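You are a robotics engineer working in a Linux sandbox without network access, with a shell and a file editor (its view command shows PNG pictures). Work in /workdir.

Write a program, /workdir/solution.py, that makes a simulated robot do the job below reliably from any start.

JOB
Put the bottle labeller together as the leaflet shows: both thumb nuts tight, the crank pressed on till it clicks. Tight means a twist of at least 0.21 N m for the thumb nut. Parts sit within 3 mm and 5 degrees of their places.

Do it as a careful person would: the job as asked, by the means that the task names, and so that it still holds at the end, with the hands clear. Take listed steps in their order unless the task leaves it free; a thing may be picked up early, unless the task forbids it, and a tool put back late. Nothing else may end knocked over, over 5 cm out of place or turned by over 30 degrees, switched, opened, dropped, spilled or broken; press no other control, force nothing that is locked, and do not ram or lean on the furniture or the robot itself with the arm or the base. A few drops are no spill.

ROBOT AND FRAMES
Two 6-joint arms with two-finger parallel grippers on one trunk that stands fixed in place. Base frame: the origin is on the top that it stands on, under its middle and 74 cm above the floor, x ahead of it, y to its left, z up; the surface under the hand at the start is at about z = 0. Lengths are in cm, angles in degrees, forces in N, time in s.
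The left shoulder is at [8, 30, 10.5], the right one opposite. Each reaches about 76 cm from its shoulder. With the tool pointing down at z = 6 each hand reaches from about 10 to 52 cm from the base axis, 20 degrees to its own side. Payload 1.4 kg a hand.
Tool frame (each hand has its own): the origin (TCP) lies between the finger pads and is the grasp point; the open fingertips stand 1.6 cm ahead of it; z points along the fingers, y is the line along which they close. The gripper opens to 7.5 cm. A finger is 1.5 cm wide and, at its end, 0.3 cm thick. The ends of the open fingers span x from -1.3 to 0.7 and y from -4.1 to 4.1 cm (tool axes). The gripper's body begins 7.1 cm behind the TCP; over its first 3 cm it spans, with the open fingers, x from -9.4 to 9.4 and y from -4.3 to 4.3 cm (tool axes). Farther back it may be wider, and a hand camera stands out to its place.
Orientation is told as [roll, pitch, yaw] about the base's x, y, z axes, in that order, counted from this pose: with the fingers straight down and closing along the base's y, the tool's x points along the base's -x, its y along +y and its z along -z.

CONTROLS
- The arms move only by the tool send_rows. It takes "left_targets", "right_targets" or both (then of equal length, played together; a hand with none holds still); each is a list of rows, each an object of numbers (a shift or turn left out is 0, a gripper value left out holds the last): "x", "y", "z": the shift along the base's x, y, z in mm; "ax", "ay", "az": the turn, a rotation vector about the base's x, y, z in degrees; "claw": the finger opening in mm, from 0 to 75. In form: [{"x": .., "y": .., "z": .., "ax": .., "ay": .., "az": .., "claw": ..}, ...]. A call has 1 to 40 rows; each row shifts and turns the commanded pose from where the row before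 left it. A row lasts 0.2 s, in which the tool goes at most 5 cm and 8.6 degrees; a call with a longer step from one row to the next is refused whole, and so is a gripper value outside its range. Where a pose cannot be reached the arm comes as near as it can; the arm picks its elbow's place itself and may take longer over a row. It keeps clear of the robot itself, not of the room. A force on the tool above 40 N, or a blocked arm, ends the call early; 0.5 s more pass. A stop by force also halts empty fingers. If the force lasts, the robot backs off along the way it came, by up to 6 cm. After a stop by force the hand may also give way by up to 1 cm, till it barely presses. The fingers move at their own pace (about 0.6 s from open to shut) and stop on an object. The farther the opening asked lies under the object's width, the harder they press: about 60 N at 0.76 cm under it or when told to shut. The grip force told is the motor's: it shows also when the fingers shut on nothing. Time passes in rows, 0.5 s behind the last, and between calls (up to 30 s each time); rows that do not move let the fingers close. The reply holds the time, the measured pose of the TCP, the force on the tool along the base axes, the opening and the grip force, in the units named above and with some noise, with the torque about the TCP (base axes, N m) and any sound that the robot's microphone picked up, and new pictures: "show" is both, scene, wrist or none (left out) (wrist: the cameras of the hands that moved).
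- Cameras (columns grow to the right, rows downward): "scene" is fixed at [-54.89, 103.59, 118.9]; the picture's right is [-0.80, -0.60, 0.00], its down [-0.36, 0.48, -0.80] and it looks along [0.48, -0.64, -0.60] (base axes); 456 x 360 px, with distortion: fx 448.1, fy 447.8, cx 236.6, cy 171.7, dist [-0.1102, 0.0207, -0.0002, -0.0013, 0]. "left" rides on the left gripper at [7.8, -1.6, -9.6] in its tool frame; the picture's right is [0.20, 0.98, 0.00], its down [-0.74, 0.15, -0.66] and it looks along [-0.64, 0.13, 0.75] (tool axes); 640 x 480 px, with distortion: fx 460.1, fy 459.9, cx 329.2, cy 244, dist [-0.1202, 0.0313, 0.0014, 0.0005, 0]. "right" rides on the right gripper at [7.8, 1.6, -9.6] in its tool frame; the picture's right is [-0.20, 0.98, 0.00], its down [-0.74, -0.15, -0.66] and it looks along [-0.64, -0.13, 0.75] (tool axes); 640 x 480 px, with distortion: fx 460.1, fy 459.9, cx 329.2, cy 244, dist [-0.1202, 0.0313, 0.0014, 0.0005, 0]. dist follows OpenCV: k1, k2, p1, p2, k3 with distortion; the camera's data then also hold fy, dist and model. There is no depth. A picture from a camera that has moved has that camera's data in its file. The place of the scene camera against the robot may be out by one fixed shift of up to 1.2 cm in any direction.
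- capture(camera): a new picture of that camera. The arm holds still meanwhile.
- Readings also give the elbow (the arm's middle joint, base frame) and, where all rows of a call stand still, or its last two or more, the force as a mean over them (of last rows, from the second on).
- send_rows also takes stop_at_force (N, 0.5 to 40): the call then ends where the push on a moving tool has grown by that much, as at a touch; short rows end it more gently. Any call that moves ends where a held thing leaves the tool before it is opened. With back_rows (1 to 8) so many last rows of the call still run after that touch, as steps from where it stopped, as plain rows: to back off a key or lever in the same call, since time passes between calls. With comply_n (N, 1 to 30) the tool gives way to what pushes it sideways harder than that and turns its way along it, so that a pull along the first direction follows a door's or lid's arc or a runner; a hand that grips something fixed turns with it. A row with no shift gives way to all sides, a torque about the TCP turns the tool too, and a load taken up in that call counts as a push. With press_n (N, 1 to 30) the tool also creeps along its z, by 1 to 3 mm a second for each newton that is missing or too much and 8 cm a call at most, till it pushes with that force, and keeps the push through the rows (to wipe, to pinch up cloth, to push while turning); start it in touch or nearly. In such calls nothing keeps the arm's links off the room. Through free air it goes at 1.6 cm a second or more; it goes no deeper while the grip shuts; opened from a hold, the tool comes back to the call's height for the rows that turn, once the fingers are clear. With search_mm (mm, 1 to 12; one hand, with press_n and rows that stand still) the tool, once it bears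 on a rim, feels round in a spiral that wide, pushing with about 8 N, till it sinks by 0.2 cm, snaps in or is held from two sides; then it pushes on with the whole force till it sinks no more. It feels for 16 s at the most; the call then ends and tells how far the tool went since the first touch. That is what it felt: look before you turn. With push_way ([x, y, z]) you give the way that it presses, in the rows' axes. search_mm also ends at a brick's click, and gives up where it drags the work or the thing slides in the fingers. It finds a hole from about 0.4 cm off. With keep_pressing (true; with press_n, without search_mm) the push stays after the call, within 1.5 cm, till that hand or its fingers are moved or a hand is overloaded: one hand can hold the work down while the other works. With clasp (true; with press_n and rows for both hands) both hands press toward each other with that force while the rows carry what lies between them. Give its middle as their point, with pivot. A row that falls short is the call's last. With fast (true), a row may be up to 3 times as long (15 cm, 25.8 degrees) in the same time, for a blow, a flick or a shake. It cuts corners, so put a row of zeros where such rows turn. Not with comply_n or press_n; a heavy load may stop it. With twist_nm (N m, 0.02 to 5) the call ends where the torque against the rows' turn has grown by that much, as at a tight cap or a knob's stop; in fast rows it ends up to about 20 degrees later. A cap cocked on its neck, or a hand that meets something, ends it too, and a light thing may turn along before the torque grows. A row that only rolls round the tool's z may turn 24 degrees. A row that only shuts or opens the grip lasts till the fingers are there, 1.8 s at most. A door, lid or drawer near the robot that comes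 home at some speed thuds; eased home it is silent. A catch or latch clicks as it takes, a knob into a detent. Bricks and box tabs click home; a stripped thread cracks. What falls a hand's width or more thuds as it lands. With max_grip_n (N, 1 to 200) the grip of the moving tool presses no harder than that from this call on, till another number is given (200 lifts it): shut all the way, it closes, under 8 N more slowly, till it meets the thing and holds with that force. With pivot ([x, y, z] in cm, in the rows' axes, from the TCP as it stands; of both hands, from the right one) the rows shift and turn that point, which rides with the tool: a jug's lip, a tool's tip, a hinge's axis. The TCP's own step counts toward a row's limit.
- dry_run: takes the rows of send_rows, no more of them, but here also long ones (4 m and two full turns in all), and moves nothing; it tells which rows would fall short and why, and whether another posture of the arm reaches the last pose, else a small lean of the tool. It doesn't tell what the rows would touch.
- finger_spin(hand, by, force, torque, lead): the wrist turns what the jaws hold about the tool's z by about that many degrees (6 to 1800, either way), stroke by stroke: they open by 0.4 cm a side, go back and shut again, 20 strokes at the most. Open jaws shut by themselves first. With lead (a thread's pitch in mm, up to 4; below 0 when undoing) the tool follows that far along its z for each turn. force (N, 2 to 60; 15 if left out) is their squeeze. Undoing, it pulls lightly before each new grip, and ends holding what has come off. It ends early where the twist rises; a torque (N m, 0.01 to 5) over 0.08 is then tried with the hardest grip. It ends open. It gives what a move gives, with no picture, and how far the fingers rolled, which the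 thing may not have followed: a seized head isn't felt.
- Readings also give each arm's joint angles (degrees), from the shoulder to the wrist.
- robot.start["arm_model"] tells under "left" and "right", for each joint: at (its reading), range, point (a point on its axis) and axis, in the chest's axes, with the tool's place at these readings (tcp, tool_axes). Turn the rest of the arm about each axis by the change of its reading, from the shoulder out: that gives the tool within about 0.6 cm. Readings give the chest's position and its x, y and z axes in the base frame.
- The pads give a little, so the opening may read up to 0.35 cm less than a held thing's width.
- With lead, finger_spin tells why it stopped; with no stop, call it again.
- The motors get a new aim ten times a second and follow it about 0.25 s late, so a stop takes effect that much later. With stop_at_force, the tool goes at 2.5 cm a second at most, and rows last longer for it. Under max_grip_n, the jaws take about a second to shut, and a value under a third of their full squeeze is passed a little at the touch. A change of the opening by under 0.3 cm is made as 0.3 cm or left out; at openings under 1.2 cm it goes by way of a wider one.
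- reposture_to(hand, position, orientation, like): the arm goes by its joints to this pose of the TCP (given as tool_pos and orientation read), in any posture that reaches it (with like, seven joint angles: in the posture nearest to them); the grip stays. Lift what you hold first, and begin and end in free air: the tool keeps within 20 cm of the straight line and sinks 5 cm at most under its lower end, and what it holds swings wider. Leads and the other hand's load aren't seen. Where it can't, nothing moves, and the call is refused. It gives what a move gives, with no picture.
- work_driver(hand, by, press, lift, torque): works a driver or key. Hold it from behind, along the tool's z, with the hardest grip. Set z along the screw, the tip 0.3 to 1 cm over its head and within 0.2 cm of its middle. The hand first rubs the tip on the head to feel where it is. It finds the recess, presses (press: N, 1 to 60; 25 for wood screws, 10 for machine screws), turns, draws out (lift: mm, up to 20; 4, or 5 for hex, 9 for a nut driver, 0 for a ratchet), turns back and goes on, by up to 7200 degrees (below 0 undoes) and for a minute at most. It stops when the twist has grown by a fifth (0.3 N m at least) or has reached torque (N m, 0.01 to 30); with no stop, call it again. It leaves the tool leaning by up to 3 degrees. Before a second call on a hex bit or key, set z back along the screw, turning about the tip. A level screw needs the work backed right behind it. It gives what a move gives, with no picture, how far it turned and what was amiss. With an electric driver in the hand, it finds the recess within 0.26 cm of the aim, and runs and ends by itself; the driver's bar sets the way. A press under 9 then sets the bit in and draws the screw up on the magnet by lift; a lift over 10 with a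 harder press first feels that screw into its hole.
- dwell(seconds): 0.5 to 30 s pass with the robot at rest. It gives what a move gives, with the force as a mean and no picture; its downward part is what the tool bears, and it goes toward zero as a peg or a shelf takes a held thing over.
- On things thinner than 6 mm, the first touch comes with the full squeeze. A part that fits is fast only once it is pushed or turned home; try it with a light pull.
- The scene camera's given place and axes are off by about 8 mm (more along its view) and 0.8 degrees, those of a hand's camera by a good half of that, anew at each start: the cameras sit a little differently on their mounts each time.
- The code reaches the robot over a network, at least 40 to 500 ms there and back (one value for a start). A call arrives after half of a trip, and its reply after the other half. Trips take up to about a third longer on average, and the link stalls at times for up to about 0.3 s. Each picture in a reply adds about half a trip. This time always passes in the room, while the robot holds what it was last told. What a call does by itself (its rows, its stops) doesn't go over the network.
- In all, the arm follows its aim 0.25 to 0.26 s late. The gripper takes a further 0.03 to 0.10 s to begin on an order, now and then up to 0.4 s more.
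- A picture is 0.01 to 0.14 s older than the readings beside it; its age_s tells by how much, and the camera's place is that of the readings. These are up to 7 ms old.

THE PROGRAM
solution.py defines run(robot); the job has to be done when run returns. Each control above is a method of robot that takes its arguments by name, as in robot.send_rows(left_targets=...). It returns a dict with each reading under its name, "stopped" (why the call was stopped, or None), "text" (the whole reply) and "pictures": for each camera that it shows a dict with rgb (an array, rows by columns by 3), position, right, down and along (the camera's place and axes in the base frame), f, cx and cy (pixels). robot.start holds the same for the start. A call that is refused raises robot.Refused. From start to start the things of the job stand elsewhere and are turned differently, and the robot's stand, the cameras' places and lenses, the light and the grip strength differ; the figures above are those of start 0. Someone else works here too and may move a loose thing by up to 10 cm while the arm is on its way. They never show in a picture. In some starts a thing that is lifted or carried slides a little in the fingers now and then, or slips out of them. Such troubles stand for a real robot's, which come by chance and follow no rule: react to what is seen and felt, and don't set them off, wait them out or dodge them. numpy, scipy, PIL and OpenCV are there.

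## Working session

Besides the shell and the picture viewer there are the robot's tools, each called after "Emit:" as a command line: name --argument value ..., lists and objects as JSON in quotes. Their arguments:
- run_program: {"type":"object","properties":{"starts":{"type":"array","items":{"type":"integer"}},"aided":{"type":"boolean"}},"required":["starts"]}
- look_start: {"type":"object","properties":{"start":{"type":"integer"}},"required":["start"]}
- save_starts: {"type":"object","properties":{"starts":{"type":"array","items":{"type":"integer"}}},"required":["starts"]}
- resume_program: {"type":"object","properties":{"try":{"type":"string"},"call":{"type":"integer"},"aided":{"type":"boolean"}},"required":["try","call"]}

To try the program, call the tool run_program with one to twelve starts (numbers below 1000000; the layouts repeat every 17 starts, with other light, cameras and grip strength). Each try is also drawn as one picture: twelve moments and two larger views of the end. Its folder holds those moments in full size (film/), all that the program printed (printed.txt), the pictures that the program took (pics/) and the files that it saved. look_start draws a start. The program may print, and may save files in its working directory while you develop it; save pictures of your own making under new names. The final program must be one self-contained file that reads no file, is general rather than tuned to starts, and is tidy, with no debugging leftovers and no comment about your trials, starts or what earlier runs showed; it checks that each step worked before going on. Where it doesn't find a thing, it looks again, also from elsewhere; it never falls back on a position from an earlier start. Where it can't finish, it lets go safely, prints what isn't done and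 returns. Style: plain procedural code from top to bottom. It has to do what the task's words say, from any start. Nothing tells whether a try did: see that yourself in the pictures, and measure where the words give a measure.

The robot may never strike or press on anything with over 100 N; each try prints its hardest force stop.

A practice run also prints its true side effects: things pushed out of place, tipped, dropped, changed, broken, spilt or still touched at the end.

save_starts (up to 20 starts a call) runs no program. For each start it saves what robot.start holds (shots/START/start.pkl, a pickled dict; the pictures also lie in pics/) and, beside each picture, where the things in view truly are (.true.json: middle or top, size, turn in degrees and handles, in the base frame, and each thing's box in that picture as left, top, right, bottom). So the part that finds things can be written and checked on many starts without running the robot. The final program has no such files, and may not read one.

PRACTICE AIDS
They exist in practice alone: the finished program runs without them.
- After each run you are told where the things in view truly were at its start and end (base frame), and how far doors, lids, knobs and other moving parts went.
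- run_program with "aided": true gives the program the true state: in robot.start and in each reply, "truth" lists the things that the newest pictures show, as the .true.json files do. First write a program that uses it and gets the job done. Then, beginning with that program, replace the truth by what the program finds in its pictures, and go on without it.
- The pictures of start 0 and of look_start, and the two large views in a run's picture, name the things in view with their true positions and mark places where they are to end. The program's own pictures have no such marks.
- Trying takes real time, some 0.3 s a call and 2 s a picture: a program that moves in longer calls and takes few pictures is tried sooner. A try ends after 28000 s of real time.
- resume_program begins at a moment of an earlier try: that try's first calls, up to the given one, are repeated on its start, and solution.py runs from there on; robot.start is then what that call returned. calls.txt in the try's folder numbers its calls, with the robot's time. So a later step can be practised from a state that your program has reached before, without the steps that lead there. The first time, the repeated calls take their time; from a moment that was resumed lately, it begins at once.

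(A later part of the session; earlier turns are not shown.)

```bash
cd /workdir && wc -l src/*.py && cat src/00_head.py src/10_arm.py
```

```text
   19 src/00_head.py
  145 src/10_arm.py
   70 src/20_shapes.py
  121 src/30_space.py
  163 src/40_moves.py
  242 src/50_seeing.py
  269 src/60_finding.py
  238 src/70_looking.py
  175 src/80_planning.py
  451 src/85_handling.py
 1893 total
"""Puts the bottle labeller together, in the order of its leaflet.

Lengths are in cm and angles in radians. Things are found by fitting the edges of their shapes to the
pictures of the hand cameras; the same pictures calibrate the arms against the deck and the boards.
"""
import cv2
import numpy as np
from numpy.linalg import inv, norm
from scipy.optimize import least_squares
from scipy.spatial import ConvexHull
from scipy.spatial.transform import Rotation

DOWN = np.diag([-1.0, 1.0, -1.0])
UP = np.array([0.0, 0.0, 1.0])
MIDDLE = np.array([32.0, 0.0, 0.0])
JOINT_LOW = np.array([-140, -80, 32, -88, -84, -118])
JOINT_HIGH = np.array([140, 112, 165, 88, 84, 118])
PARKED = {'right': np.radians([-22, -18, 88, 78, 0, 0]), 'left': np.radians([35, -18, 88, 78, 0, 0])}
ARM, THINGS, STATE = {}, {}, {}
# ---------------------------------------------------------------- arms

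def turn(v):
    return cv2.Rodrigues(np.asarray(v, float))[0]


def turn_of(R):
    return Rotation.from_matrix(R).as_rotvec()


def about(axis, a):
    """Rotations about a coordinate axis, for one angle or an array of angles."""
    a = np.asarray(a, float)
    R = np.zeros(a.shape + (3, 3))
    i, j = (axis + 1) % 3, (axis + 2) % 3
    R[..., axis, axis] = 1
    R[..., i, i] = R[..., j, j] = np.cos(a)
    R[..., j, i] = np.sin(a)
    R[..., i, j] = -np.sin(a)
    return R


def frame(R=np.eye(3), t=(0, 0, 0)):
    R, t = np.asarray(R, float), np.asarray(t, float)
    T = np.zeros(np.broadcast_shapes(R.shape[:-2], t.shape[:-1]) + (4, 4))
    T[..., :3, :3], T[..., :3, 3], T[..., 3, 3] = R, t, 1
    return T


def shift(x=0.0, y=0.0, z=0.0):
    return frame(t=(x, y, z))


def apply(T, P):
    return P @ np.swapaxes(T[..., :3, :3], -1, -2) + (T[:3, 3] if T.ndim == 2 else T[..., None, :3, 3])


def nudged(T, x, pivot):
    """The frame T shifted by x[:3] and turned by x[3:] about the pivot."""
    R = turn(x[3:])
    return frame(R, pivot + x[:3] - R @ pivot) @ T


def unit(v):
    return v / (norm(v, axis=-1, keepdims=True) + 1e-12)


def set_up_arm(hand, start):
    model = start['arm_model'][hand]
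    at = np.radians(model['at'])
    point = np.array(model['point']) + start['chest position']
    tcp = np.array(model['tcp']) + start['chest position']
    axes = np.array(model['tool_axes'])
    upper, fore = point[3] - point[1], point[4] - point[3]
    wrist = point[6] + axes[2] * ((point[5] - point[6]) @ axes[2])
    ARM[hand] = dict(
        base=np.r_[point[0, :2], point[1, 2]], out=norm((point[1] - point[0])[:2]),
        upper=norm(upper), fore=norm(fore), drop=norm(wrist - point[4]),
        tool=axes @ (tcp - wrist), bend=at[1] + at[3] - np.arccos(fore[2] / norm(fore)),
        fix=np.zeros(18), load=None)
    told = inv(read_pose(hand)) @ camera_pose(start['pictures'][hand])
    ARM[hand].update(aim=joints(hand), told=told, mount=told)


def forward(hand, q):
    """The tool's frame, and points and axes of the joints, for joint angles as they are read."""
    a = ARM[hand]
    q = np.asarray(q, float)
    spin = about(2, q[..., 0])
    out, side, up = spin[..., 0], spin[..., 1], spin[..., 2]

    def link(length, angle):
        return length * (np.sin(angle)[..., None] * out + np.cos(angle)[..., None] * up)

    shoulder = a['base'] + a['out'] * out
    elbow = shoulder + link(a['upper'], q[..., 1])
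    knuckle = elbow + link(a['fore'], q[..., 1] + q[..., 2] - a['bend'])
    pitch = q[..., 1] + q[..., 2] + q[..., 3]
    wrist = knuckle + link(a['drop'], pitch)
    R4 = spin @ about(1, pitch)
    R = R4 @ about(0, q[..., 4]) @ about(2, q[..., 5])
    points = np.stack([a['base'] + 0 * out, shoulder, elbow, knuckle, wrist, wrist], -2)
    axes = np.stack([up, side, side, side, R4[..., 0], R[..., 2]], -2)
    return frame(R, wrist + R @ a['tool']), points, axes


def inverse(hand, T):
    """Joint angles for a tool frame (or an array of them), and their margin to the limits in degrees."""
    a = ARM[hand]
    R = T[..., :3, :3]
    w = T[..., :3, 3] - R @ a['tool'] - a['base']
    q1 = np.arctan2(w[..., 1], w[..., 0])
    L = about(2, -q1) @ R
    q5 = -np.arcsin(np.clip(L[..., 1, 2], -1, 1))
    q6 = np.arctan2(L[..., 1, 0], L[..., 1, 1])
    pitch = np.arctan2(L[..., 0, 2], L[..., 2, 2]) % (2 * np.pi)
    r = np.hypot(w[..., 0], w[..., 1]) - a['out'] - a['drop'] * np.sin(pitch)
    z = w[..., 2] - a['drop'] * np.cos(pitch)
    c = (r * r + z * z - a['upper'] ** 2 - a['fore'] ** 2) / (2 * a['upper'] * a['fore'])
    e = np.arccos(np.clip(c, -1, 1))
    q2 = np.arctan2(r, z) - np.arctan2(a['fore'] * np.sin(e), a['upper'] + a['fore'] * np.cos(e))
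    q = np.stack([q1, q2, e + a['bend'], pitch - q2 - e - a['bend'], q5, q6], -1)
    margin = np.minimum(np.degrees(q) - JOINT_LOW, JOINT_HIGH - np.degrees(q)).min(-1)
    return q, np.where(np.abs(c) < 1, margin, -99.0)


def camera_pose(picture):
    axes = np.array([picture['right'], picture['down'], picture['along']]).T
    return frame(Rotation.from_matrix(axes).as_matrix(), picture['position'])


def read_pose(hand):
    reply = STATE['reply']
    R = Rotation.from_euler('xyz', reply[hand + '_orientation'], degrees=True).as_matrix()
    return frame(R @ DOWN, reply[hand + '_tool_pos'])


def joints(hand):
    return inverse(hand, read_pose(hand))[0]


def opening(hand):
    return STATE['reply'][hand + '_gripper_width']


def base_fix(hand):
    return nudged(np.eye(4), ARM[hand]['fix'][6:12], MIDDLE)


def tool_fix(hand):
    return nudged(np.eye(4), ARM[hand]['fix'][12:], np.zeros(3))


def true_pose(hand, q=None):
    """Where the tool truly is, by the calibration, when the joints read q."""
    q = joints(hand) if q is None else q
    return base_fix(hand) @ forward(hand, q + ARM[hand]['fix'][:6])[0] @ tool_fix(hand)


def solve(hand, T):
    """Joint readings that put the tool truly at T, and their margin to the limits."""
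    q, margin = inverse(hand, inv(base_fix(hand)) @ T @ inv(tool_fix(hand)))
    q = q - ARM[hand]['fix'][:6]
    room = np.minimum(np.degrees(q) - JOINT_LOW, JOINT_HIGH - np.degrees(q)).min(-1)
    return q, np.where(margin > -99, room, -99.0)
```

```bash
cd /workdir && cat src/20_shapes.py src/30_space.py
```

```text
# ---------------------------------------------------------------- shapes
# A shape is made of upright cylinders (x, y, r, z0, z1) and boxes (x0, x1, y0, y1, z0, z1).
# Rings (x, y, r, z) and slots (x0, x1, y0, y1, z) are the rims of its holes.
# Its colour is two tints and their tolerance, and the range of its brightness, all against the table's white.
# Its ups are those of its own directions that may point upward where it lies.

def bore(r, height, y=0.0):
    return [(0, y, r, 0), (0, y, r, height)]


def leaning(*angles):
    return [(np.sin(a), 0, np.cos(a)) for a in np.radians(angles)]


BLACK, WHITE = (0.0, -0.04, 0.19, -9, -0.55), (0.01, 0.02, 0.13, -0.8, 9)
BOARD = (-12.8, 12.8, -12.8, 12.8, 0, 0.8)
SHAPES = {
    'deck': dict(
        box=[(-7.97, 7.97, -12.55, 12.55, 0.08, 1.6), (-0.63, 4.71, -11.88, -10.16, 1.6, 2.98),
             (3.08, 4.02, -4.99, -4.05, 1.6, 6.93)],
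        cyl=[(-4.97, y, 0.39, 1.6, 7.87) for y in (0.39, -3.21, -10.42)]
        + [(-4.97, -6.82, 0.69, 1.6, 6.82), (-4.97, -6.82, 0.38, 6.82, 8.89), (1.83, 7.18, 0.58, 1.6, 7.85),
           (1.83, 7.18, 0.38, 7.85, 9.5), (3.55, -4.52, 0.45, 6.93, 8.12)],
        slot=[(0, 4.08, -11.32, -10.72, 2.98)], step=0.3),
    'left board': dict(box=[BOARD], step=0.4),
    'right board': dict(box=[BOARD], step=0.4),
    'holders': dict(
        box=[(-10.9, -7.1, y - 0.4, y + 0.4, 0.8, 1.6) for y in (-1.6, 5.4)]
        + [(x - 0.3, x + 0.3, y - 0.4, y + 0.4, 1.6, 2.2) for x in (-10.6, -7.4) for y in (-1.6, 5.4)]
        + [(x - 0.3, x + 0.3, -11, -7, 0.8, 1.8) for x in (6.9, 8.1)] + [(9.5, 10.5, -0.8, 0.2, 0.8, 2.0)],
        cyl=[(x, y, 0.33, 0.8, 2.2) for x, y in ((-1, -5.8), (-1.5, 2.3), (-1, 9.2), (5.8, -0.4))]),
    'leaflet': dict(box=[(0, 32.4, -21, 21, -0.4, 0)], step=0.6),
    'reel plate': dict(cyl=[(0, 0, 5, 0, 0.4), (0, 0, 1.85, 0.4, 2.2)], ring=bore(0.63, 2.2),
                       colour=(-0.47, -0.88, 0.25, -9, 9), ups=leaning(0, 12, 155, 180)),
    'label reel': dict(cyl=[(0, 0, 2.9, 0, 4.5)], ring=bore(1.9, 4.5) + bore(2.13, 4.5),
                       colour=(0.06, 0.2, 0.14, -1, 9), ups=leaning(0, 14, 90)),
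    'reel cover': dict(cyl=[(0, 0, 1.85, 0, 0.6), (0, 0, 4, 0.6, 0.9), (0, 0, 1.29, 0.9, 2.2)], ring=bore(0.63, 2.2),
                       colour=BLACK, ups=leaning(0, 14, 155, 180)),
    'thumb nut': dict(cyl=[(0, 0, 0.8, 0, 0.58), (0, 0, 1.48, 0.58, 1.4)], ring=bore(0.41, 1.4),
                      colour=(0.31, 1.3, 0.25, -9, 9), ups=leaning(0, 22, 45, 90, 160, 180)),
    'guide roller': dict(cyl=[(0, 0, 1.1, 0.04, 4.96)], ring=bore(0.48, 5), colour=WHITE,
                         ups=leaning(0, 90, 65, 45, 20)),
    'press roller': dict(cyl=[(0, 0, 1.6, 0.04, 4.96)], ring=bore(0.48, 5),
                         colour=(1.0, 1.25, 0.22, -9, 9), ups=leaning(0, 90, 65, 45, 20)),
    'bridge bar': dict(box=[(-1.3, 1.3, -6.8, 6.8, 0, 0.8)],
                       ring=[r for y in (-5.4, -1.8, 1.8, 5.4) for r in bore(0.46, 0.8, y)],
                       colour=(1.5, 0.88, 0.25, -9, 9), ups=[(0, 0, 1), (0, 0.15, 1), (0, 0.4, 1), (1, 0, 0)]),
    'peel plate': dict(box=[(-2, 2, -0.25, 0.25, 0, 5.6)], ups=[(0, 0, 1), (0, 1, 0)]),
    'winding spool': dict(cyl=[(0, 0, 2.6, 0, 0.3), (0, 0, 1.75, 0.3, 5.1), (0, 0, 2.6, 5.1, 5.4)],
                          slot=[(-0.54, 0.54, -0.54, 0.54, z) for z in (0, 5.4)],
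                          colour=(-0.68, 0.15, 0.2, -9, 9), ups=leaning(0, 14, 90)),
    'crank': dict(cyl=[(0, 0, 1.2, 0, 1.9), (4, 0, 0.76, 1.8, 4.45)], box=[(0, 4.76, -0.64, 0.64, 1.2, 1.8)],
                  ring=[(0, 0, 0.48, 0)], colour=BLACK,
                  ups=[(0.1, 1, 0), (0.1, -1, 0), (-0.35, 0, 1), (0.6, 0, -1)]),
}
HELD_ON_BOARD = {'bridge bar': shift(-9, 2, 1.6), 'peel plate': frame(about(2, np.pi / 2), (7.5, -9, 0.8))}

# The parts in the leaflet's order: x, y and z of the seat on the deck, and the height at which the part enters.
SEATS = {
    'reel plate': (1.83, 7.18, 1.6, 9.5), 'label reel': (1.83, 7.18, 2.0, 9.5), 'reel cover': (1.83, 7.18, 5.9, 9.5),
    'thumb nut 1': (1.83, 7.18, 8.1, 9.5), 'guide roller 1': (-4.97, 0.39, 1.6, 7.9),
    'guide roller 2': (-4.97, -3.21, 1.6, 7.9), 'press roller': (-4.97, -10.42, 1.6, 7.9),
    'bridge bar': (-4.97, -5.015, 6.8, 8.9), 'thumb nut 2': (-4.97, -6.82, 7.6, 8.9),
    'peel plate': (2.04, -11.02, 1.6, 3.0), 'winding spool': (3.55, -4.52, 1.6, 8.15), 'crank': (3.55, -4.52, 7.0, 8.15)}
HOVER = 1.6
LEAD = 0.125
TIGHT = 0.21
FOUND, SURE = 0.33, 0.5


# ---------------------------------------------------------------- free space

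def shape_of(name):
    return SHAPES[name.rstrip(' 12')]


def corners(shape):
    """Points round the rims of a shape's solids."""
    if 'corners' not in shape:
        points = []
        for x, y, r, z0, z1 in shape.get('cyl', []):
            a = np.linspace(0, 2 * np.pi, 8 + 4 * int(r), endpoint=False)
            points += [(x + r * np.cos(b), y + r * np.sin(b), z) for b in a for z in (z0, z1)]
        for x0, x1, y0, y1, z0, z1 in shape.get('box', []):
            points += [(x, y, z) for x in np.linspace(x0, x1, 3) for y in np.linspace(y0, y1, 5) for z in (z0, z1)]
        shape['corners'] = np.array(points)
    return shape['corners']


def middle_of(shape):
    return (corners(shape).min(0) + corners(shape).max(0)) / 2


def centre(name):
    return apply(THINGS[name], middle_of(shape_of(name)))


def seat(name):
    return THINGS['deck'] @ shift(*SEATS[name][:3])


def entry_of(name):
    """How far over its seat a part is as it enters."""
    return SEATS[name][3] - SEATS[name][2]


def off_seat(name, T):
    """How far a part's axis is beside and over where it belongs, and how far it leans."""
    T, middle = inv(seat(name)) @ T, middle_of(shape_of(name)) * UP
    off, level = apply(T, middle) - middle, (T @ handling(name)['same'])[:, 2, 2].max()
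    return norm(off[:2]), off[2], np.arccos(np.clip(level, -1, 1))


def yaw_of(T):
    return np.arctan2(T[..., 1, 0], T[..., 0, 0])


def gap_to_shape(shape, Q):
    gaps = []
    for x, y, r, z0, z1 in shape.get('cyl', []):
        gaps.append(np.c_[np.hypot(Q[:, 0] - x, Q[:, 1] - y) - r, np.maximum(z0 - Q[:, 2], Q[:, 2] - z1)])
    for box in shape.get('box', []):
        gaps.append(np.maximum(box[0::2] - Q, Q - box[1::2]))
    return np.min([norm(np.maximum(g, 0), axis=1) + np.minimum(g.max(1), 0) for g in gaps], 0)


def gap_to_things(P, skip=(), table=True):
    """Distance from each point to the table and to the things on it, exact up to 6 cm."""
    flat = P.reshape(-1, 3)
    gaps = flat[:, 2] - (STATE['unseen height'] if table else -20)
    for name, T in THINGS.items():
        if name not in skip:
            rim = apply(T, corners(shape_of(name)))
            low = np.flatnonzero(flat[:, 2] < rim[:, 2].max() + 6)
            near = low[(np.abs(flat[low, :2] - rim[:, :2].mean(0)) < np.ptp(rim[:, :2], axis=0) / 2 + 7).all(1)]
            if len(near):
                gaps[near] = np.minimum(gaps[near], gap_to_shape(shape_of(name), apply(inv(T), flat[near])))
    return gaps.reshape(P.shape[:-1])


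def gap_to_room(P):
    """Distance to the walls on the right, to the posts of the robot and to where the leaflet may be."""
    x, y, z = P[..., 0], P[..., 1], P[..., 2]
    gaps = [y + 70, np.maximum(y - STATE['wall'], 27 - x), np.hypot(x - 1, y) - 7]
    gaps += [np.maximum(np.hypot(x - a['base'][0], y - a['base'][1]) - 6.5, z - 15) for a in ARM.values()]
    if 'leaflet' not in THINGS:
        gaps.append(np.maximum(0.8 * (47 - x) + 0.58 * z, -37 - y))
    return np.min(gaps, 0)


def finger_balls():
    """Balls (x, y, z, r) that fill one finger, whose pad lies in the plane y = 0."""
    balls, z = [], 1.45
    while z > -7:
        r = np.interp(-z, [-1.6, 1.1, 5], [0.15, 0.39, 1.2])
        back = np.interp(-z, [-1.6, 1.3, 3.1, 5, 6.5], [-0.3, -3.0, -4.7, -7.6, -9.4])
        count = int((0.68 - back) / max(0.4, 1.7 * r)) + 1
        balls += [(x, r, z, r + 0.03 * (1.45 - z)) for x in np.linspace(back + r, 0.68 - r, count)]
        z -= max(0.4, 1.5 * r)
    return np.array(balls)


FINGER_BALLS = finger_balls()
BODY_BALLS = np.array([(x, y, -9.0, 2.3) for x in (-7.6, -4.4, -1.2) for y in (-3, 0, 3)]
                      + [(-4.4, 0, -13, 3.8), (-4.4, 0, -17, 4.2)])


def hand_balls(hand, width):
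    finger = FINGER_BALLS + (0, width / 2, 0, 0)
    eye = ARM[hand]['mount'][:3, 3]
    stalk = [np.r_[eye + (0.5, 0, -0.5), 2.2], np.r_[eye - (2.5, 0, 0), 1.2], np.r_[eye - (5, 0, 0), 1.2]]
    return np.vstack([finger, finger * (1, -1, 1, 1), BODY_BALLS, stalk])


def clearance(hand, q, width, skip=(), load=None):
    """The least gap round the hand, and round the points of its load, at each of the postures q."""
    balls = hand_balls(hand, width)
    if load is not None:
        balls = np.vstack([balls, np.c_[load, np.zeros(len(load))]])
    P = apply(true_pose(hand, q), balls[:, :3])
    _, links, axes = forward(hand, q)
    shoulder, upper = links[:, None, 1], links[:, None, 2] - links[:, None, 1]
    along = np.clip(((P - shoulder) * upper).sum(-1) / (upper * upper).sum(-1), 0, 1)
    to_arm = norm(P - shoulder - along[..., None] * upper, axis=-1) - 4
    gaps = np.minimum(np.minimum(gap_to_things(P, skip), gap_to_room(P)), to_arm) - balls[:, 3]
    motors = np.stack([links[:, 3], links[:, 4] - 6 * axes[:, 4]], 1)
    to_motors = np.minimum(gap_to_things(motors, skip), gap_to_room(motors)).min(1) - 4.8
    to_axis = 0.4 * (norm((links[:, 4] - links[:, 0])[:, :2], axis=1) - 7)
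    return np.min([gaps.min(1), to_motors, to_axis], 0)
```

```bash
cd /workdir && cat src/40_moves.py
```

```text
# ---------------------------------------------------------------- moving

class Trouble(Exception):
    """A step did not go as planned; the scene has to be looked at again."""


def call(control, **arguments):
    try:
        STATE['reply'] = getattr(STATE['robot'], control)(**arguments)
    except STATE['robot'].Refused as refusal:
        raise Trouble('a move was refused: %s' % refusal)
    heard = str(STATE['reply'].get('heard'))
    snap, pop = max(heard.rfind('snap'), heard.rfind('click')), heard.rfind('pop')
    if snap != pop:
        STATE['clicked'] = snap > pop
    return STATE['reply']


def send(hand, path, claw=None, **options):
    """Plays a path of joint aims as rows. Returns whether it ran to its end."""
    path = np.vstack([ARM[hand]['aim'], path])
    T = forward(hand, path)[0]
    steps = np.c_[10 * np.diff(T[:, :3, 3], axis=0),
                  np.degrees(turn_of(T[1:, :3, :3] @ np.swapaxes(T[:-1, :3, :3], 1, 2)))]
    rows = [dict(zip(('x', 'y', 'z', 'ax', 'ay', 'az'), step.tolist())) for step in steps]
    if claw is not None:
        rows[0]['claw'] = float(np.clip(10 * claw, 0, 75))
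    for first in range(0, len(rows), 40):
        reply = call('send_rows', **{hand + '_targets': rows[first:first + 40]}, **options)
        if reply['stopped'] or any('out of reach' in key for key in reply):
            ARM[hand]['aim'] = joints(hand)
            return False
    ARM[hand]['aim'] = path[-1]
    return True


def set_claw(hand, width, **options):
    send(hand, [ARM[hand]['aim']] * 2, claw=width, **options)


def paced(hand, knots):
    """A path through these postures, in rows that start and end gently."""
    dense = np.vstack([np.linspace(a, b, 12)[1:] for a, b in zip(knots[:-1], knots[1:])])
    dense = np.vstack([knots[0], dense])
    T = forward(hand, dense)[0]
    swing = norm(turn_of(T[1:, :3, :3] @ np.swapaxes(T[:-1, :3, :3], 1, 2)), axis=1)
    effort = np.maximum(norm(np.diff(T[:, :3, 3], axis=0), axis=1) / 2.0, swing / 0.085)
    effort = np.r_[0, np.cumsum(np.maximum(effort, np.abs(np.diff(dense, axis=0)).max(1) / 0.085) + 1e-6)]
    s = np.linspace(0, 1, int(1.1 * effort[-1]) + 3)[1:]
    s = (s * s * (3 - 2 * s) + s) / 2 * effort[-1]
    return np.stack([np.interp(s, effort, column) for column in dense.T], 1)


def load_points(hand):
    load = ARM[hand]['load']
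    if load:
        rim = corners(shape_of(load['name']))
        return apply(load['pose'], np.vstack([rim, rim[::3] * (0.5, 0.5, 1), rim[:2] * (0, 0, 1)]))


def route(hand, goal, width):
    """A path to the goal posture that keeps clear of everything known, or None."""
    start, load = ARM[hand]['aim'], load_points(hand)
    lift, pull = np.radians([0, -1, 0, 0, 0, 0]), np.radians([0, -1, 1.3, -0.3, 0, 0])
    ends = clearance(hand, np.array([start, goal]), width, load=load)
    routes = [[start, start + a * lift, goal + b * lift, goal]
              for a, b in sorted(((a, b) for a in (0, 6, 13, 24) for b in (0, 6, 13, 24)), key=sum)]
    random = np.random.default_rng(0)
    for _ in range(120):
        near = [end + random.choice([0, 8, 16]) * lift + random.choice([0, 0, 15, 30]) * pull for end in (start, goal)]
        via = np.mean(near, 0) + np.radians(random.normal([0, -10, 0, 0, 0, 0], [10, 15, 15, 15, 15, 15]))
        knots = np.clip([near[0], via, near[1]], np.radians(JOINT_LOW + 2), np.radians(JOINT_HIGH - 2))
        routes.append([start, *knots, goal])
    best, best_room = None, -np.inf
    for knots in routes:
        path = paced(hand, knots)
        T = forward(hand, np.vstack([start, path]))[0][:, :3, 3]
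        needed = np.minimum(1.8, np.minimum(ends[0] + 0.15 * norm(T[1:] - T[0], axis=1),
                                            ends[1] + 0.15 * norm(T[1:] - T[-1], axis=1)) - 0.2)
        gaps = clearance(hand, path, width, load=load)
        room = (gaps - needed).min()
        if room >= 0:
            return path
        if room > best_room and gaps.min() > min(0.6, ends.min() - 0.2):
            best, best_room = path, room
    return best


def travel(hand, goal, width=None):
    """Goes to a posture. The fingers close to the width before it, or open to it afterwards."""
    if width and width < opening(hand) - 0.3:
        set_claw(hand, width)
    lag = miss(hand, aimed(hand), np.zeros(3))
    if norm(lag[:3]) > 1.5 or norm(lag[3:]) > 0.08:
        note('resync', hand, off=lag)
        ARM[hand]['aim'] = joints(hand)
    path = route(hand, goal, opening(hand))
    if path is None:
        raise Trouble('no free way for the %s hand' % hand)
    if not send(hand, path):
        raise Trouble('the %s hand was stopped on its way' % hand)
    if width and width > opening(hand) + 0.3:
        set_claw(hand, width)


def aimed(hand):
    return true_pose(hand, ARM[hand]['aim'])


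def slide(hand, T, pace=1.0, **options):
    """Moves the aim in a straight line to the true pose T."""
    here = aimed(hand)
    way = change(here, T, here[:3, 3])
    count = int(max(norm(way[:3]) / pace, norm(way[3:]) / 0.05)) + 1
    q, margin = solve(hand, np.array([nudged(here, way * (i + 1) / count, here[:3, 3]) for i in range(count)]))
    if margin.min() < -1.5:
        raise Trouble('the %s hand cannot reach that far' % hand)
    if not send(hand, q, **options):
        raise Trouble('the %s hand was stopped' % hand)


def miss(hand, T, point):
    """The shift and turn that would take the tool to T, as they show at a point that rides with the tool."""
    here = true_pose(hand)
    return change(here, T, apply(here, point))


def correct(hand, x, point, pace=0.5):
    slide(hand, nudged(aimed(hand), x, apply(aimed(hand), point)), pace)


def push(hand, depth):
    correct(hand, np.r_[0, 0, -depth, 0, 0, 0], np.zeros(3), 0.3)


def home_in(hand, T, way, heights, point=np.zeros(3)):
    """Goes to each of the heights over T, along the way, making up for what the soft joints fall short."""
    for height in heights:
        x = miss(hand, shift(*height * way) @ T, point)
        along = x[:3] @ way * way
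        correct(hand, np.r_[along + 0.8 * (x[:3] - along), 0.6 * x[3:]], point)


def rise(hand, way=UP, least=2.0):
    """Backs off along the way till the hand and its load are clear of things, as far as the arm reaches."""
    here, heights = aimed(hand), np.arange(0.5, 14, 0.5)
    q, margin = solve(hand, frame(t=heights[:, None] * way) @ here)
    count = np.argmin(np.r_[margin > 0, False])
    if count:
        gaps = clearance(hand, q[:count], opening(hand), load=load_points(hand))
        last = np.argmax(np.minimum(gaps, 1.5) - 9 * (heights[:count] < least) + 0.001 * np.minimum(heights[:count], least))
        slide(hand, shift(*heights[last] * way) @ here, 0.6)


def park(hand):
    if np.abs(ARM[hand]['aim'] - PARKED[hand]).max() > 0.05:
        travel(hand, PARKED[hand])


def make_room(hand):
    park('left' if hand == 'right' else 'right')
```

```bash
cd /workdir && cat src/50_seeing.py
```

```text
# ---------------------------------------------------------------- seeing

WIDTH, HEIGHT = 700, 530
LEVELS = 4096
FINGER_EDGES = [[(0.68, 0.29, 1.56), (0.68, 0.78, -1.1), (0.68, 2.42, -5.05)],
                [(0.55, 0, 1.6), (-0.25, 0, 1.58), (-0.5, 0, 1.42), (-1.45, 0, 0.48), (-3.0, 0.06, -1.28),
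                 (-4.65, 0.2, -3.08)]]
FINGER_PIECES = [
    [(x, y, 1.6) for x in (0.68, -0.3) for y in (0, 0.29)] + [(x, y, -1.1) for x in (0.68, -2.9) for y in (0, 0.78)],
    [(x, y, -1.1) for x in (0.68, -2.9) for y in (0, 0.78)] + [(x, 2.65, -5.5) for x in (0.68, -6.8)]
    + [(x, y, -7.2) for x in (0.68, -8.2) for y in (0.3, 2.65)]]
BODY_PIECE = [(x, y, z) for x in (-9.4, 1.0) for y in (-6, 6) for z in (-6.3, -10)]
HULLS = [np.unique(ConvexHull(p).equations.round(5), axis=0) for p in FINGER_PIECES + [BODY_PIECE]]


def make_view(hand, picture):
    """An undistorted picture as brightness and two tints, with the state of the hand that took it."""
    f, cx, cy = picture['f'], picture['cx'], picture['cy']
    lens = np.array([[f, 0, cx], [0, picture['fy'], cy], [0, 0, 1]])
    ideal = np.array([[f, 0, cx + 30], [0, f, cy + 25], [0, 0, 1]])
    mx, my = cv2.initUndistortRectifyMap(lens, np.array(picture['dist']), None, ideal, (WIDTH, HEIGHT), cv2.CV_32FC1)
    rgb = cv2.remap(picture['rgb'], mx, my, cv2.INTER_CUBIC, borderMode=cv2.BORDER_REPLICATE)
    r, g, b = cv2.split(np.log(cv2.GaussianBlur(rgb.astype(np.float32), (0, 0), 0.8) + 20))
    image = np.dstack([(r + g + b) / 3, 1.5 * (r - g), 1.5 * ((r + g) / 2 - b)])
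    rows, columns = picture['rgb'].shape[:2]
    view = dict(hand=hand, f=f, c=ideal[:2, 2], width=opening(hand), load=ARM[hand]['load'],
                q=inverse(hand, camera_pose(picture) @ inv(ARM[hand]['told']))[0],
                image=(LEVELS * image).astype(np.int16),
                inside=(mx > 3) & (my > 3) & (mx < columns - 4) & (my < rows - 4))
    place_view(view)
    return view


def place_view(view):
    view['tool'] = true_pose(view['hand'], view['q'])
    view['T'] = view['tool'] @ ARM[view['hand']]['mount']


def look(hand):
    return make_view(hand, STATE['robot'].capture(camera=hand)['pictures'][hand])


def project(view, P):
    c = (P - view['T'][:3, 3]) @ view['T'][:3, :3]
    return view['f'] * c[..., :2] / np.maximum(c[..., 2:], 0.5) + view['c']


def shades(view):
    return view['image'].astype(np.float32) / LEVELS


def halved(image):
    return image[1::2, 1::2].copy()


def pixel(image, u):
    """The values of an image, or of a halved one, at the pixels u, and zero outside it."""
    column, row, step = np.rint(u[..., 0]).astype(int), np.rint(u[..., 1]).astype(int), HEIGHT // len(image)
    inside = (column >= 0) & (column < WIDTH) & (row >= 0) & (row < HEIGHT)
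    return image[row * inside // step, column * inside // step] * inside


def segment(a, b, step):
    a, b = np.array(a, float), np.array(b, float)
    count = max(2, int(norm(b - a) / step))
    return np.c_[a + (np.arange(count)[:, None] + 0.5) / count * (b - a), np.tile(unit(b - a), (count, 1))]


def circle(x, y, r, z, step):
    a = np.linspace(0, 2 * np.pi, max(12, int(2 * np.pi * r / step)), endpoint=False)
    return np.c_[x + r * np.cos(a), y + r * np.sin(a), z + 0 * a, -np.sin(a), np.cos(a), 0 * a]


def edges(shape, eye):
    """Points and tangents along a shape's sharp edges, and along its round sides as seen from the eye."""
    step = shape.get('step', 0.2)
    if 'edges' not in shape:
        found = [circle(x, y, r, z, step) for x, y, r, *ends in shape.get('cyl', []) + shape.get('ring', [])
                 for z in ends]
        for x0, x1, y0, y1, *ends in shape.get('box', []) + shape.get('slot', []):
            rim = [(x0, y0), (x1, y0), (x1, y1), (x0, y1)]
            found += [segment(rim[i - 1] + (z,), rim[i] + (z,), step) for i in range(4) for z in ends]
            found += [segment(p + (ends[0],), p + (ends[1],), step) for p in rim if len(ends) == 2]
        shape['edges'] = np.vstack(found)
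    found = [shape['edges']]
    for x, y, r, z0, z1 in shape.get('cyl', []):
        away = np.hypot(eye[0] - x, eye[1] - y)
        for side in (-1, 1) if away > r else ():
            a = np.arctan2(eye[1] - y, eye[0] - x) + side * np.arccos(r / away)
            foot = (x + r * np.cos(a), y + r * np.sin(a))
            found.append(segment(foot + (z0,), foot + (z1,), step))
    return np.vstack(found)


def behind_shape(shape, Q, eye, shrink):
    """Which of the points Q the shape hides from the eye, all in the shape's frame."""
    D, hidden = eye - Q + 1e-9, np.zeros(len(Q), bool)
    for x, y, r, z0, z1 in shape.get('cyl', []):
        p, a = Q[:, :2] - (x, y), (D[:, :2] ** 2).sum(1)
        b = (p * D[:, :2]).sum(1) / a
        half = np.sqrt(np.maximum(b * b - ((p * p).sum(1) - (r - shrink) ** 2) / a, 0))
        low, high = (z0 + shrink - Q[:, 2]) / D[:, 2], (z1 - shrink - Q[:, 2]) / D[:, 2]
        enter = np.maximum(np.maximum(-b - half, np.minimum(low, high)), 0)
        hidden |= enter < np.minimum(np.minimum(-b + half, np.maximum(low, high)), 1)
    for box in shape.get('box', []):
        low, high = (np.add(box[0::2], shrink) - Q) / D, (np.subtract(box[1::2], shrink) - Q) / D
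        hidden |= np.maximum(np.minimum(low, high).max(1), 0) < np.minimum(np.maximum(low, high).min(1), 1)
    return hidden


def behind_hand(hand, width, Q):
    """Which of the points Q, in the tool's frame, the hand hides from its own camera."""
    eye, hidden = ARM[hand]['mount'][:3, 3], np.zeros(len(Q), bool)
    for hull, side, out in [(h, s, width / 2) for h in HULLS[:2] for s in (-1, 1)] + [(HULLS[2], 1, 0)]:
        p, e = Q * (1, side, 1) - (0, out, 0), eye * (1, side, 1) - (0, out, 0)
        rate = (e - p) @ hull[:, :3].T + 1e-9
        s = (0.08 - p @ hull[:, :3].T - hull[:, 3]) / rate
        hidden |= np.maximum(np.where(rate < 0, s, 0).max(1), 0) < np.minimum(np.where(rate > 0, s, 1).min(1), 1)
    return hidden


def behind_things(view, P, name):
    """Which of the points P are hidden by things other than the named one."""
    eye, hidden = view['T'][:3, 3], np.zeros(len(P), bool)
    others = dict(THINGS)
    if view['load']:
        others[view['load']['name']] = view['tool'] @ view['load']['pose']
    u = project(view, P)
    for other, T in others.items():
        if other != name and len(P):
            box = project(view, apply(T, corners(shape_of(other))))
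            near = ((u > box.min(0) - 15) & (u < box.max(0) + 15)).all(1) & ~hidden
            if near.any():
                hidden[near] = behind_shape(shape_of(other), apply(inv(T), P[near]), apply(inv(T), eye), 0.12)
    return hidden


def own_edges(view, name, T):
    """Points and tangents of the edges that the thing itself does not hide."""
    eye = apply(inv(T), view['T'][:3, 3])
    E = edges(shape_of(name), eye)
    E = E[~behind_shape(shape_of(name), E[:, :3], eye, 0.012)]
    return apply(T, E[:, :3]), E[:, 3:] @ T[:3, :3].T


def normals(view, P, tangents):
    u = project(view, P)
    return u, unit((project(view, P + 0.01 * tangents) - u)[..., ::-1] * (-1, 1))


def outline(view, name, T):
    """The edge points of a thing that should show in a view, their pixels and their normals there."""
    P, tangents = own_edges(view, name, T)
    u, n = normals(view, P, tangents)
    shows = pixel(view['inside'], u) & ((P - view['T'][:3, 3]) @ view['T'][:3, 2] > 2)
    shows[shows] = ~behind_hand(view['hand'], view['width'], apply(inv(view['tool']), P[shows]))
    shows[shows] = ~behind_things(view, P[shows], name)
    return P[shows], u[shows], n[shows]


def match(view, u, n, reach, faint=0.04):
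    """Offsets along the normals to the nearest clear edge in the picture, and how clear each is."""
    s = np.arange(-int(reach) - 2, int(reach) + 3, dtype=np.float32)
    profile = 0
    for aside in (-1.2, 0, 1.2):
        at = (u[:, None] + s[:, None] * n[:, None] + aside * (n[:, ::-1] * (1, -1))[:, None]).astype(np.float32)
        profile = profile + cv2.remap(view['image'], at[..., 0], at[..., 1], cv2.INTER_LINEAR,
                                      borderMode=cv2.BORDER_REPLICATE) / (3 * LEVELS)
    slope = norm(profile[:, 2:] - profile[:, :-2], axis=2) / 2
    a, b, c, s = slope[:, :-2], slope[:, 1:-1], slope[:, 2:], s[2:-2]
    merit = ((b >= a) & (b > c)) * b / (b + faint) * np.exp(-0.5 * (s / (0.7 * reach)) ** 2)
    best = np.arange(len(u)), merit.argmax(1)
    a, b, c = a[best], b[best], c[best]
    offset = s[best[1]] + np.clip(0.5 * (a - c) / (a - 2 * b + c - 1e-9), -0.5, 0.5)
    return offset, (merit[best] > 0) * b * b / (b * b + 0.02 ** 2)


def slopes(view, P, n, pivot):
    """How far each edge moves along its normal in the picture, per shift and turn about the pivot."""
    c = (P - view['T'][:3, 3]) @ view['T'][:3, :3]
    g = view['f'] / c[:, 2:] * np.c_[n, -(n * c[:, :2]).sum(1) / c[:, 2]] @ view['T'][:3, :3].T
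    return np.c_[g, np.cross(P - pivot, g)]


def change(A, B, pivot):
    """The shift and turn about the pivot that take frame A to frame B."""
    M = B @ inv(A)
    return np.concatenate([apply(M, pivot) - pivot, turn_of(M[:3, :3])])


def fit(name, T, views, reaches, spread, slack=1.5, axes=np.eye(3)):
    """Refines a thing's pose on its edges in the views.

    The spread is how far the pose may be off, as six deviations along the axes. Each view may also
    be off by some pixels of slack. Returns the pose, the share of edges found, their number and the
    information that they give.
    """
    middle, first, size = middle_of(shape_of(name)), T, 6 + 2 * len(views)
    stiff = np.diag(np.r_[spread, np.repeat(slack * np.ones(len(views)), 2)] ** -2.0)
    stiff[:6, :6] = np.kron(np.eye(2), axes) @ stiff[:6, :6] @ np.kron(np.eye(2), axes.T)
    offsets = np.zeros((len(views), 2))
    for reach in reaches:
        pivot, rows, misses, weights = apply(T, middle), [], [], []
        for i, view in enumerate(views):
            P, u, n = outline(view, name, T)
            if len(P) > 3:
                miss, weight = match(view, u + offsets[i], n, reach)
                row = np.zeros((len(P), size))
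                row[:, :6], row[:, 6 + 2 * i:8 + 2 * i] = slopes(view, P, n, pivot), n
                rows.append(row), misses.append(miss), weights.append(weight)
        if not rows:
            return T, 0.0, 0, np.zeros((6, 6))
        J, miss, weight = np.vstack(rows), np.concatenate(misses), np.concatenate(weights)
        drift, x = np.r_[change(first, T, pivot), offsets.ravel()], np.zeros(size)
        for _ in range(5):
            w = weight / (1 + ((miss - J @ x) / (0.35 * reach)) ** 2) ** 2 / max(1.5, 0.5 * reach) ** 2
            information = J.T @ (J * w[:, None])
            x = np.linalg.solve(information + stiff, J.T @ (w * miss) - stiff @ drift)
        T, offsets = nudged(T, x[:6], pivot), offsets + x[6:].reshape(-1, 2)
    share = np.mean(weight * np.exp(-0.5 * (miss - J @ x) ** 2))
    return T, share, len(miss), information[:6, :6]


def fit_mount(view, mount):
    """Refines where the camera sits on its hand, on the edges of the fingers. Also returns the share of edges found."""
    lines = [(np.array(line) + (0, view['width'] / 2, 0)) * (1, side, 1) for line in FINGER_EDGES for side in (-1, 1)]
    E = np.vstack([segment(a, b, 0.1) for line in lines for a, b in zip(line[:-1], line[1:])])
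    told = ARM[view['hand']]['told']
    stiff = np.diag(np.repeat([0.5, 0.005], 3) ** -2.0)
    for reach in (40, 30, 20, 12, 8, 5, 3, 2, 2):
        camera, eye = dict(view, T=mount), mount[:3, 3]
        u, n = normals(camera, E[:, :3], E[:, 3:])
        shows = (u[:, 0] > 40) & (u[:, 0] < WIDTH - 40) & (u[:, 1] < HEIGHT - 40)
        miss, weight = match(camera, u[shows], n[shows], reach, faint=0.25)
        J, x = -slopes(camera, E[shows, :3], n[shows], eye), np.zeros(6)
        for _ in range(8):
            w = weight / (1 + ((miss - J @ x) / (0.3 * reach)) ** 2) ** 2 / (0.8 * reach) ** 2
            x = np.linalg.solve(J.T @ (J * w[:, None]) + stiff, J.T @ (w * miss) - stiff @ change(told, mount, eye))
        mount = nudged(mount, x, eye)
    return mount, np.mean(np.abs(miss - J @ x) < 1)
```

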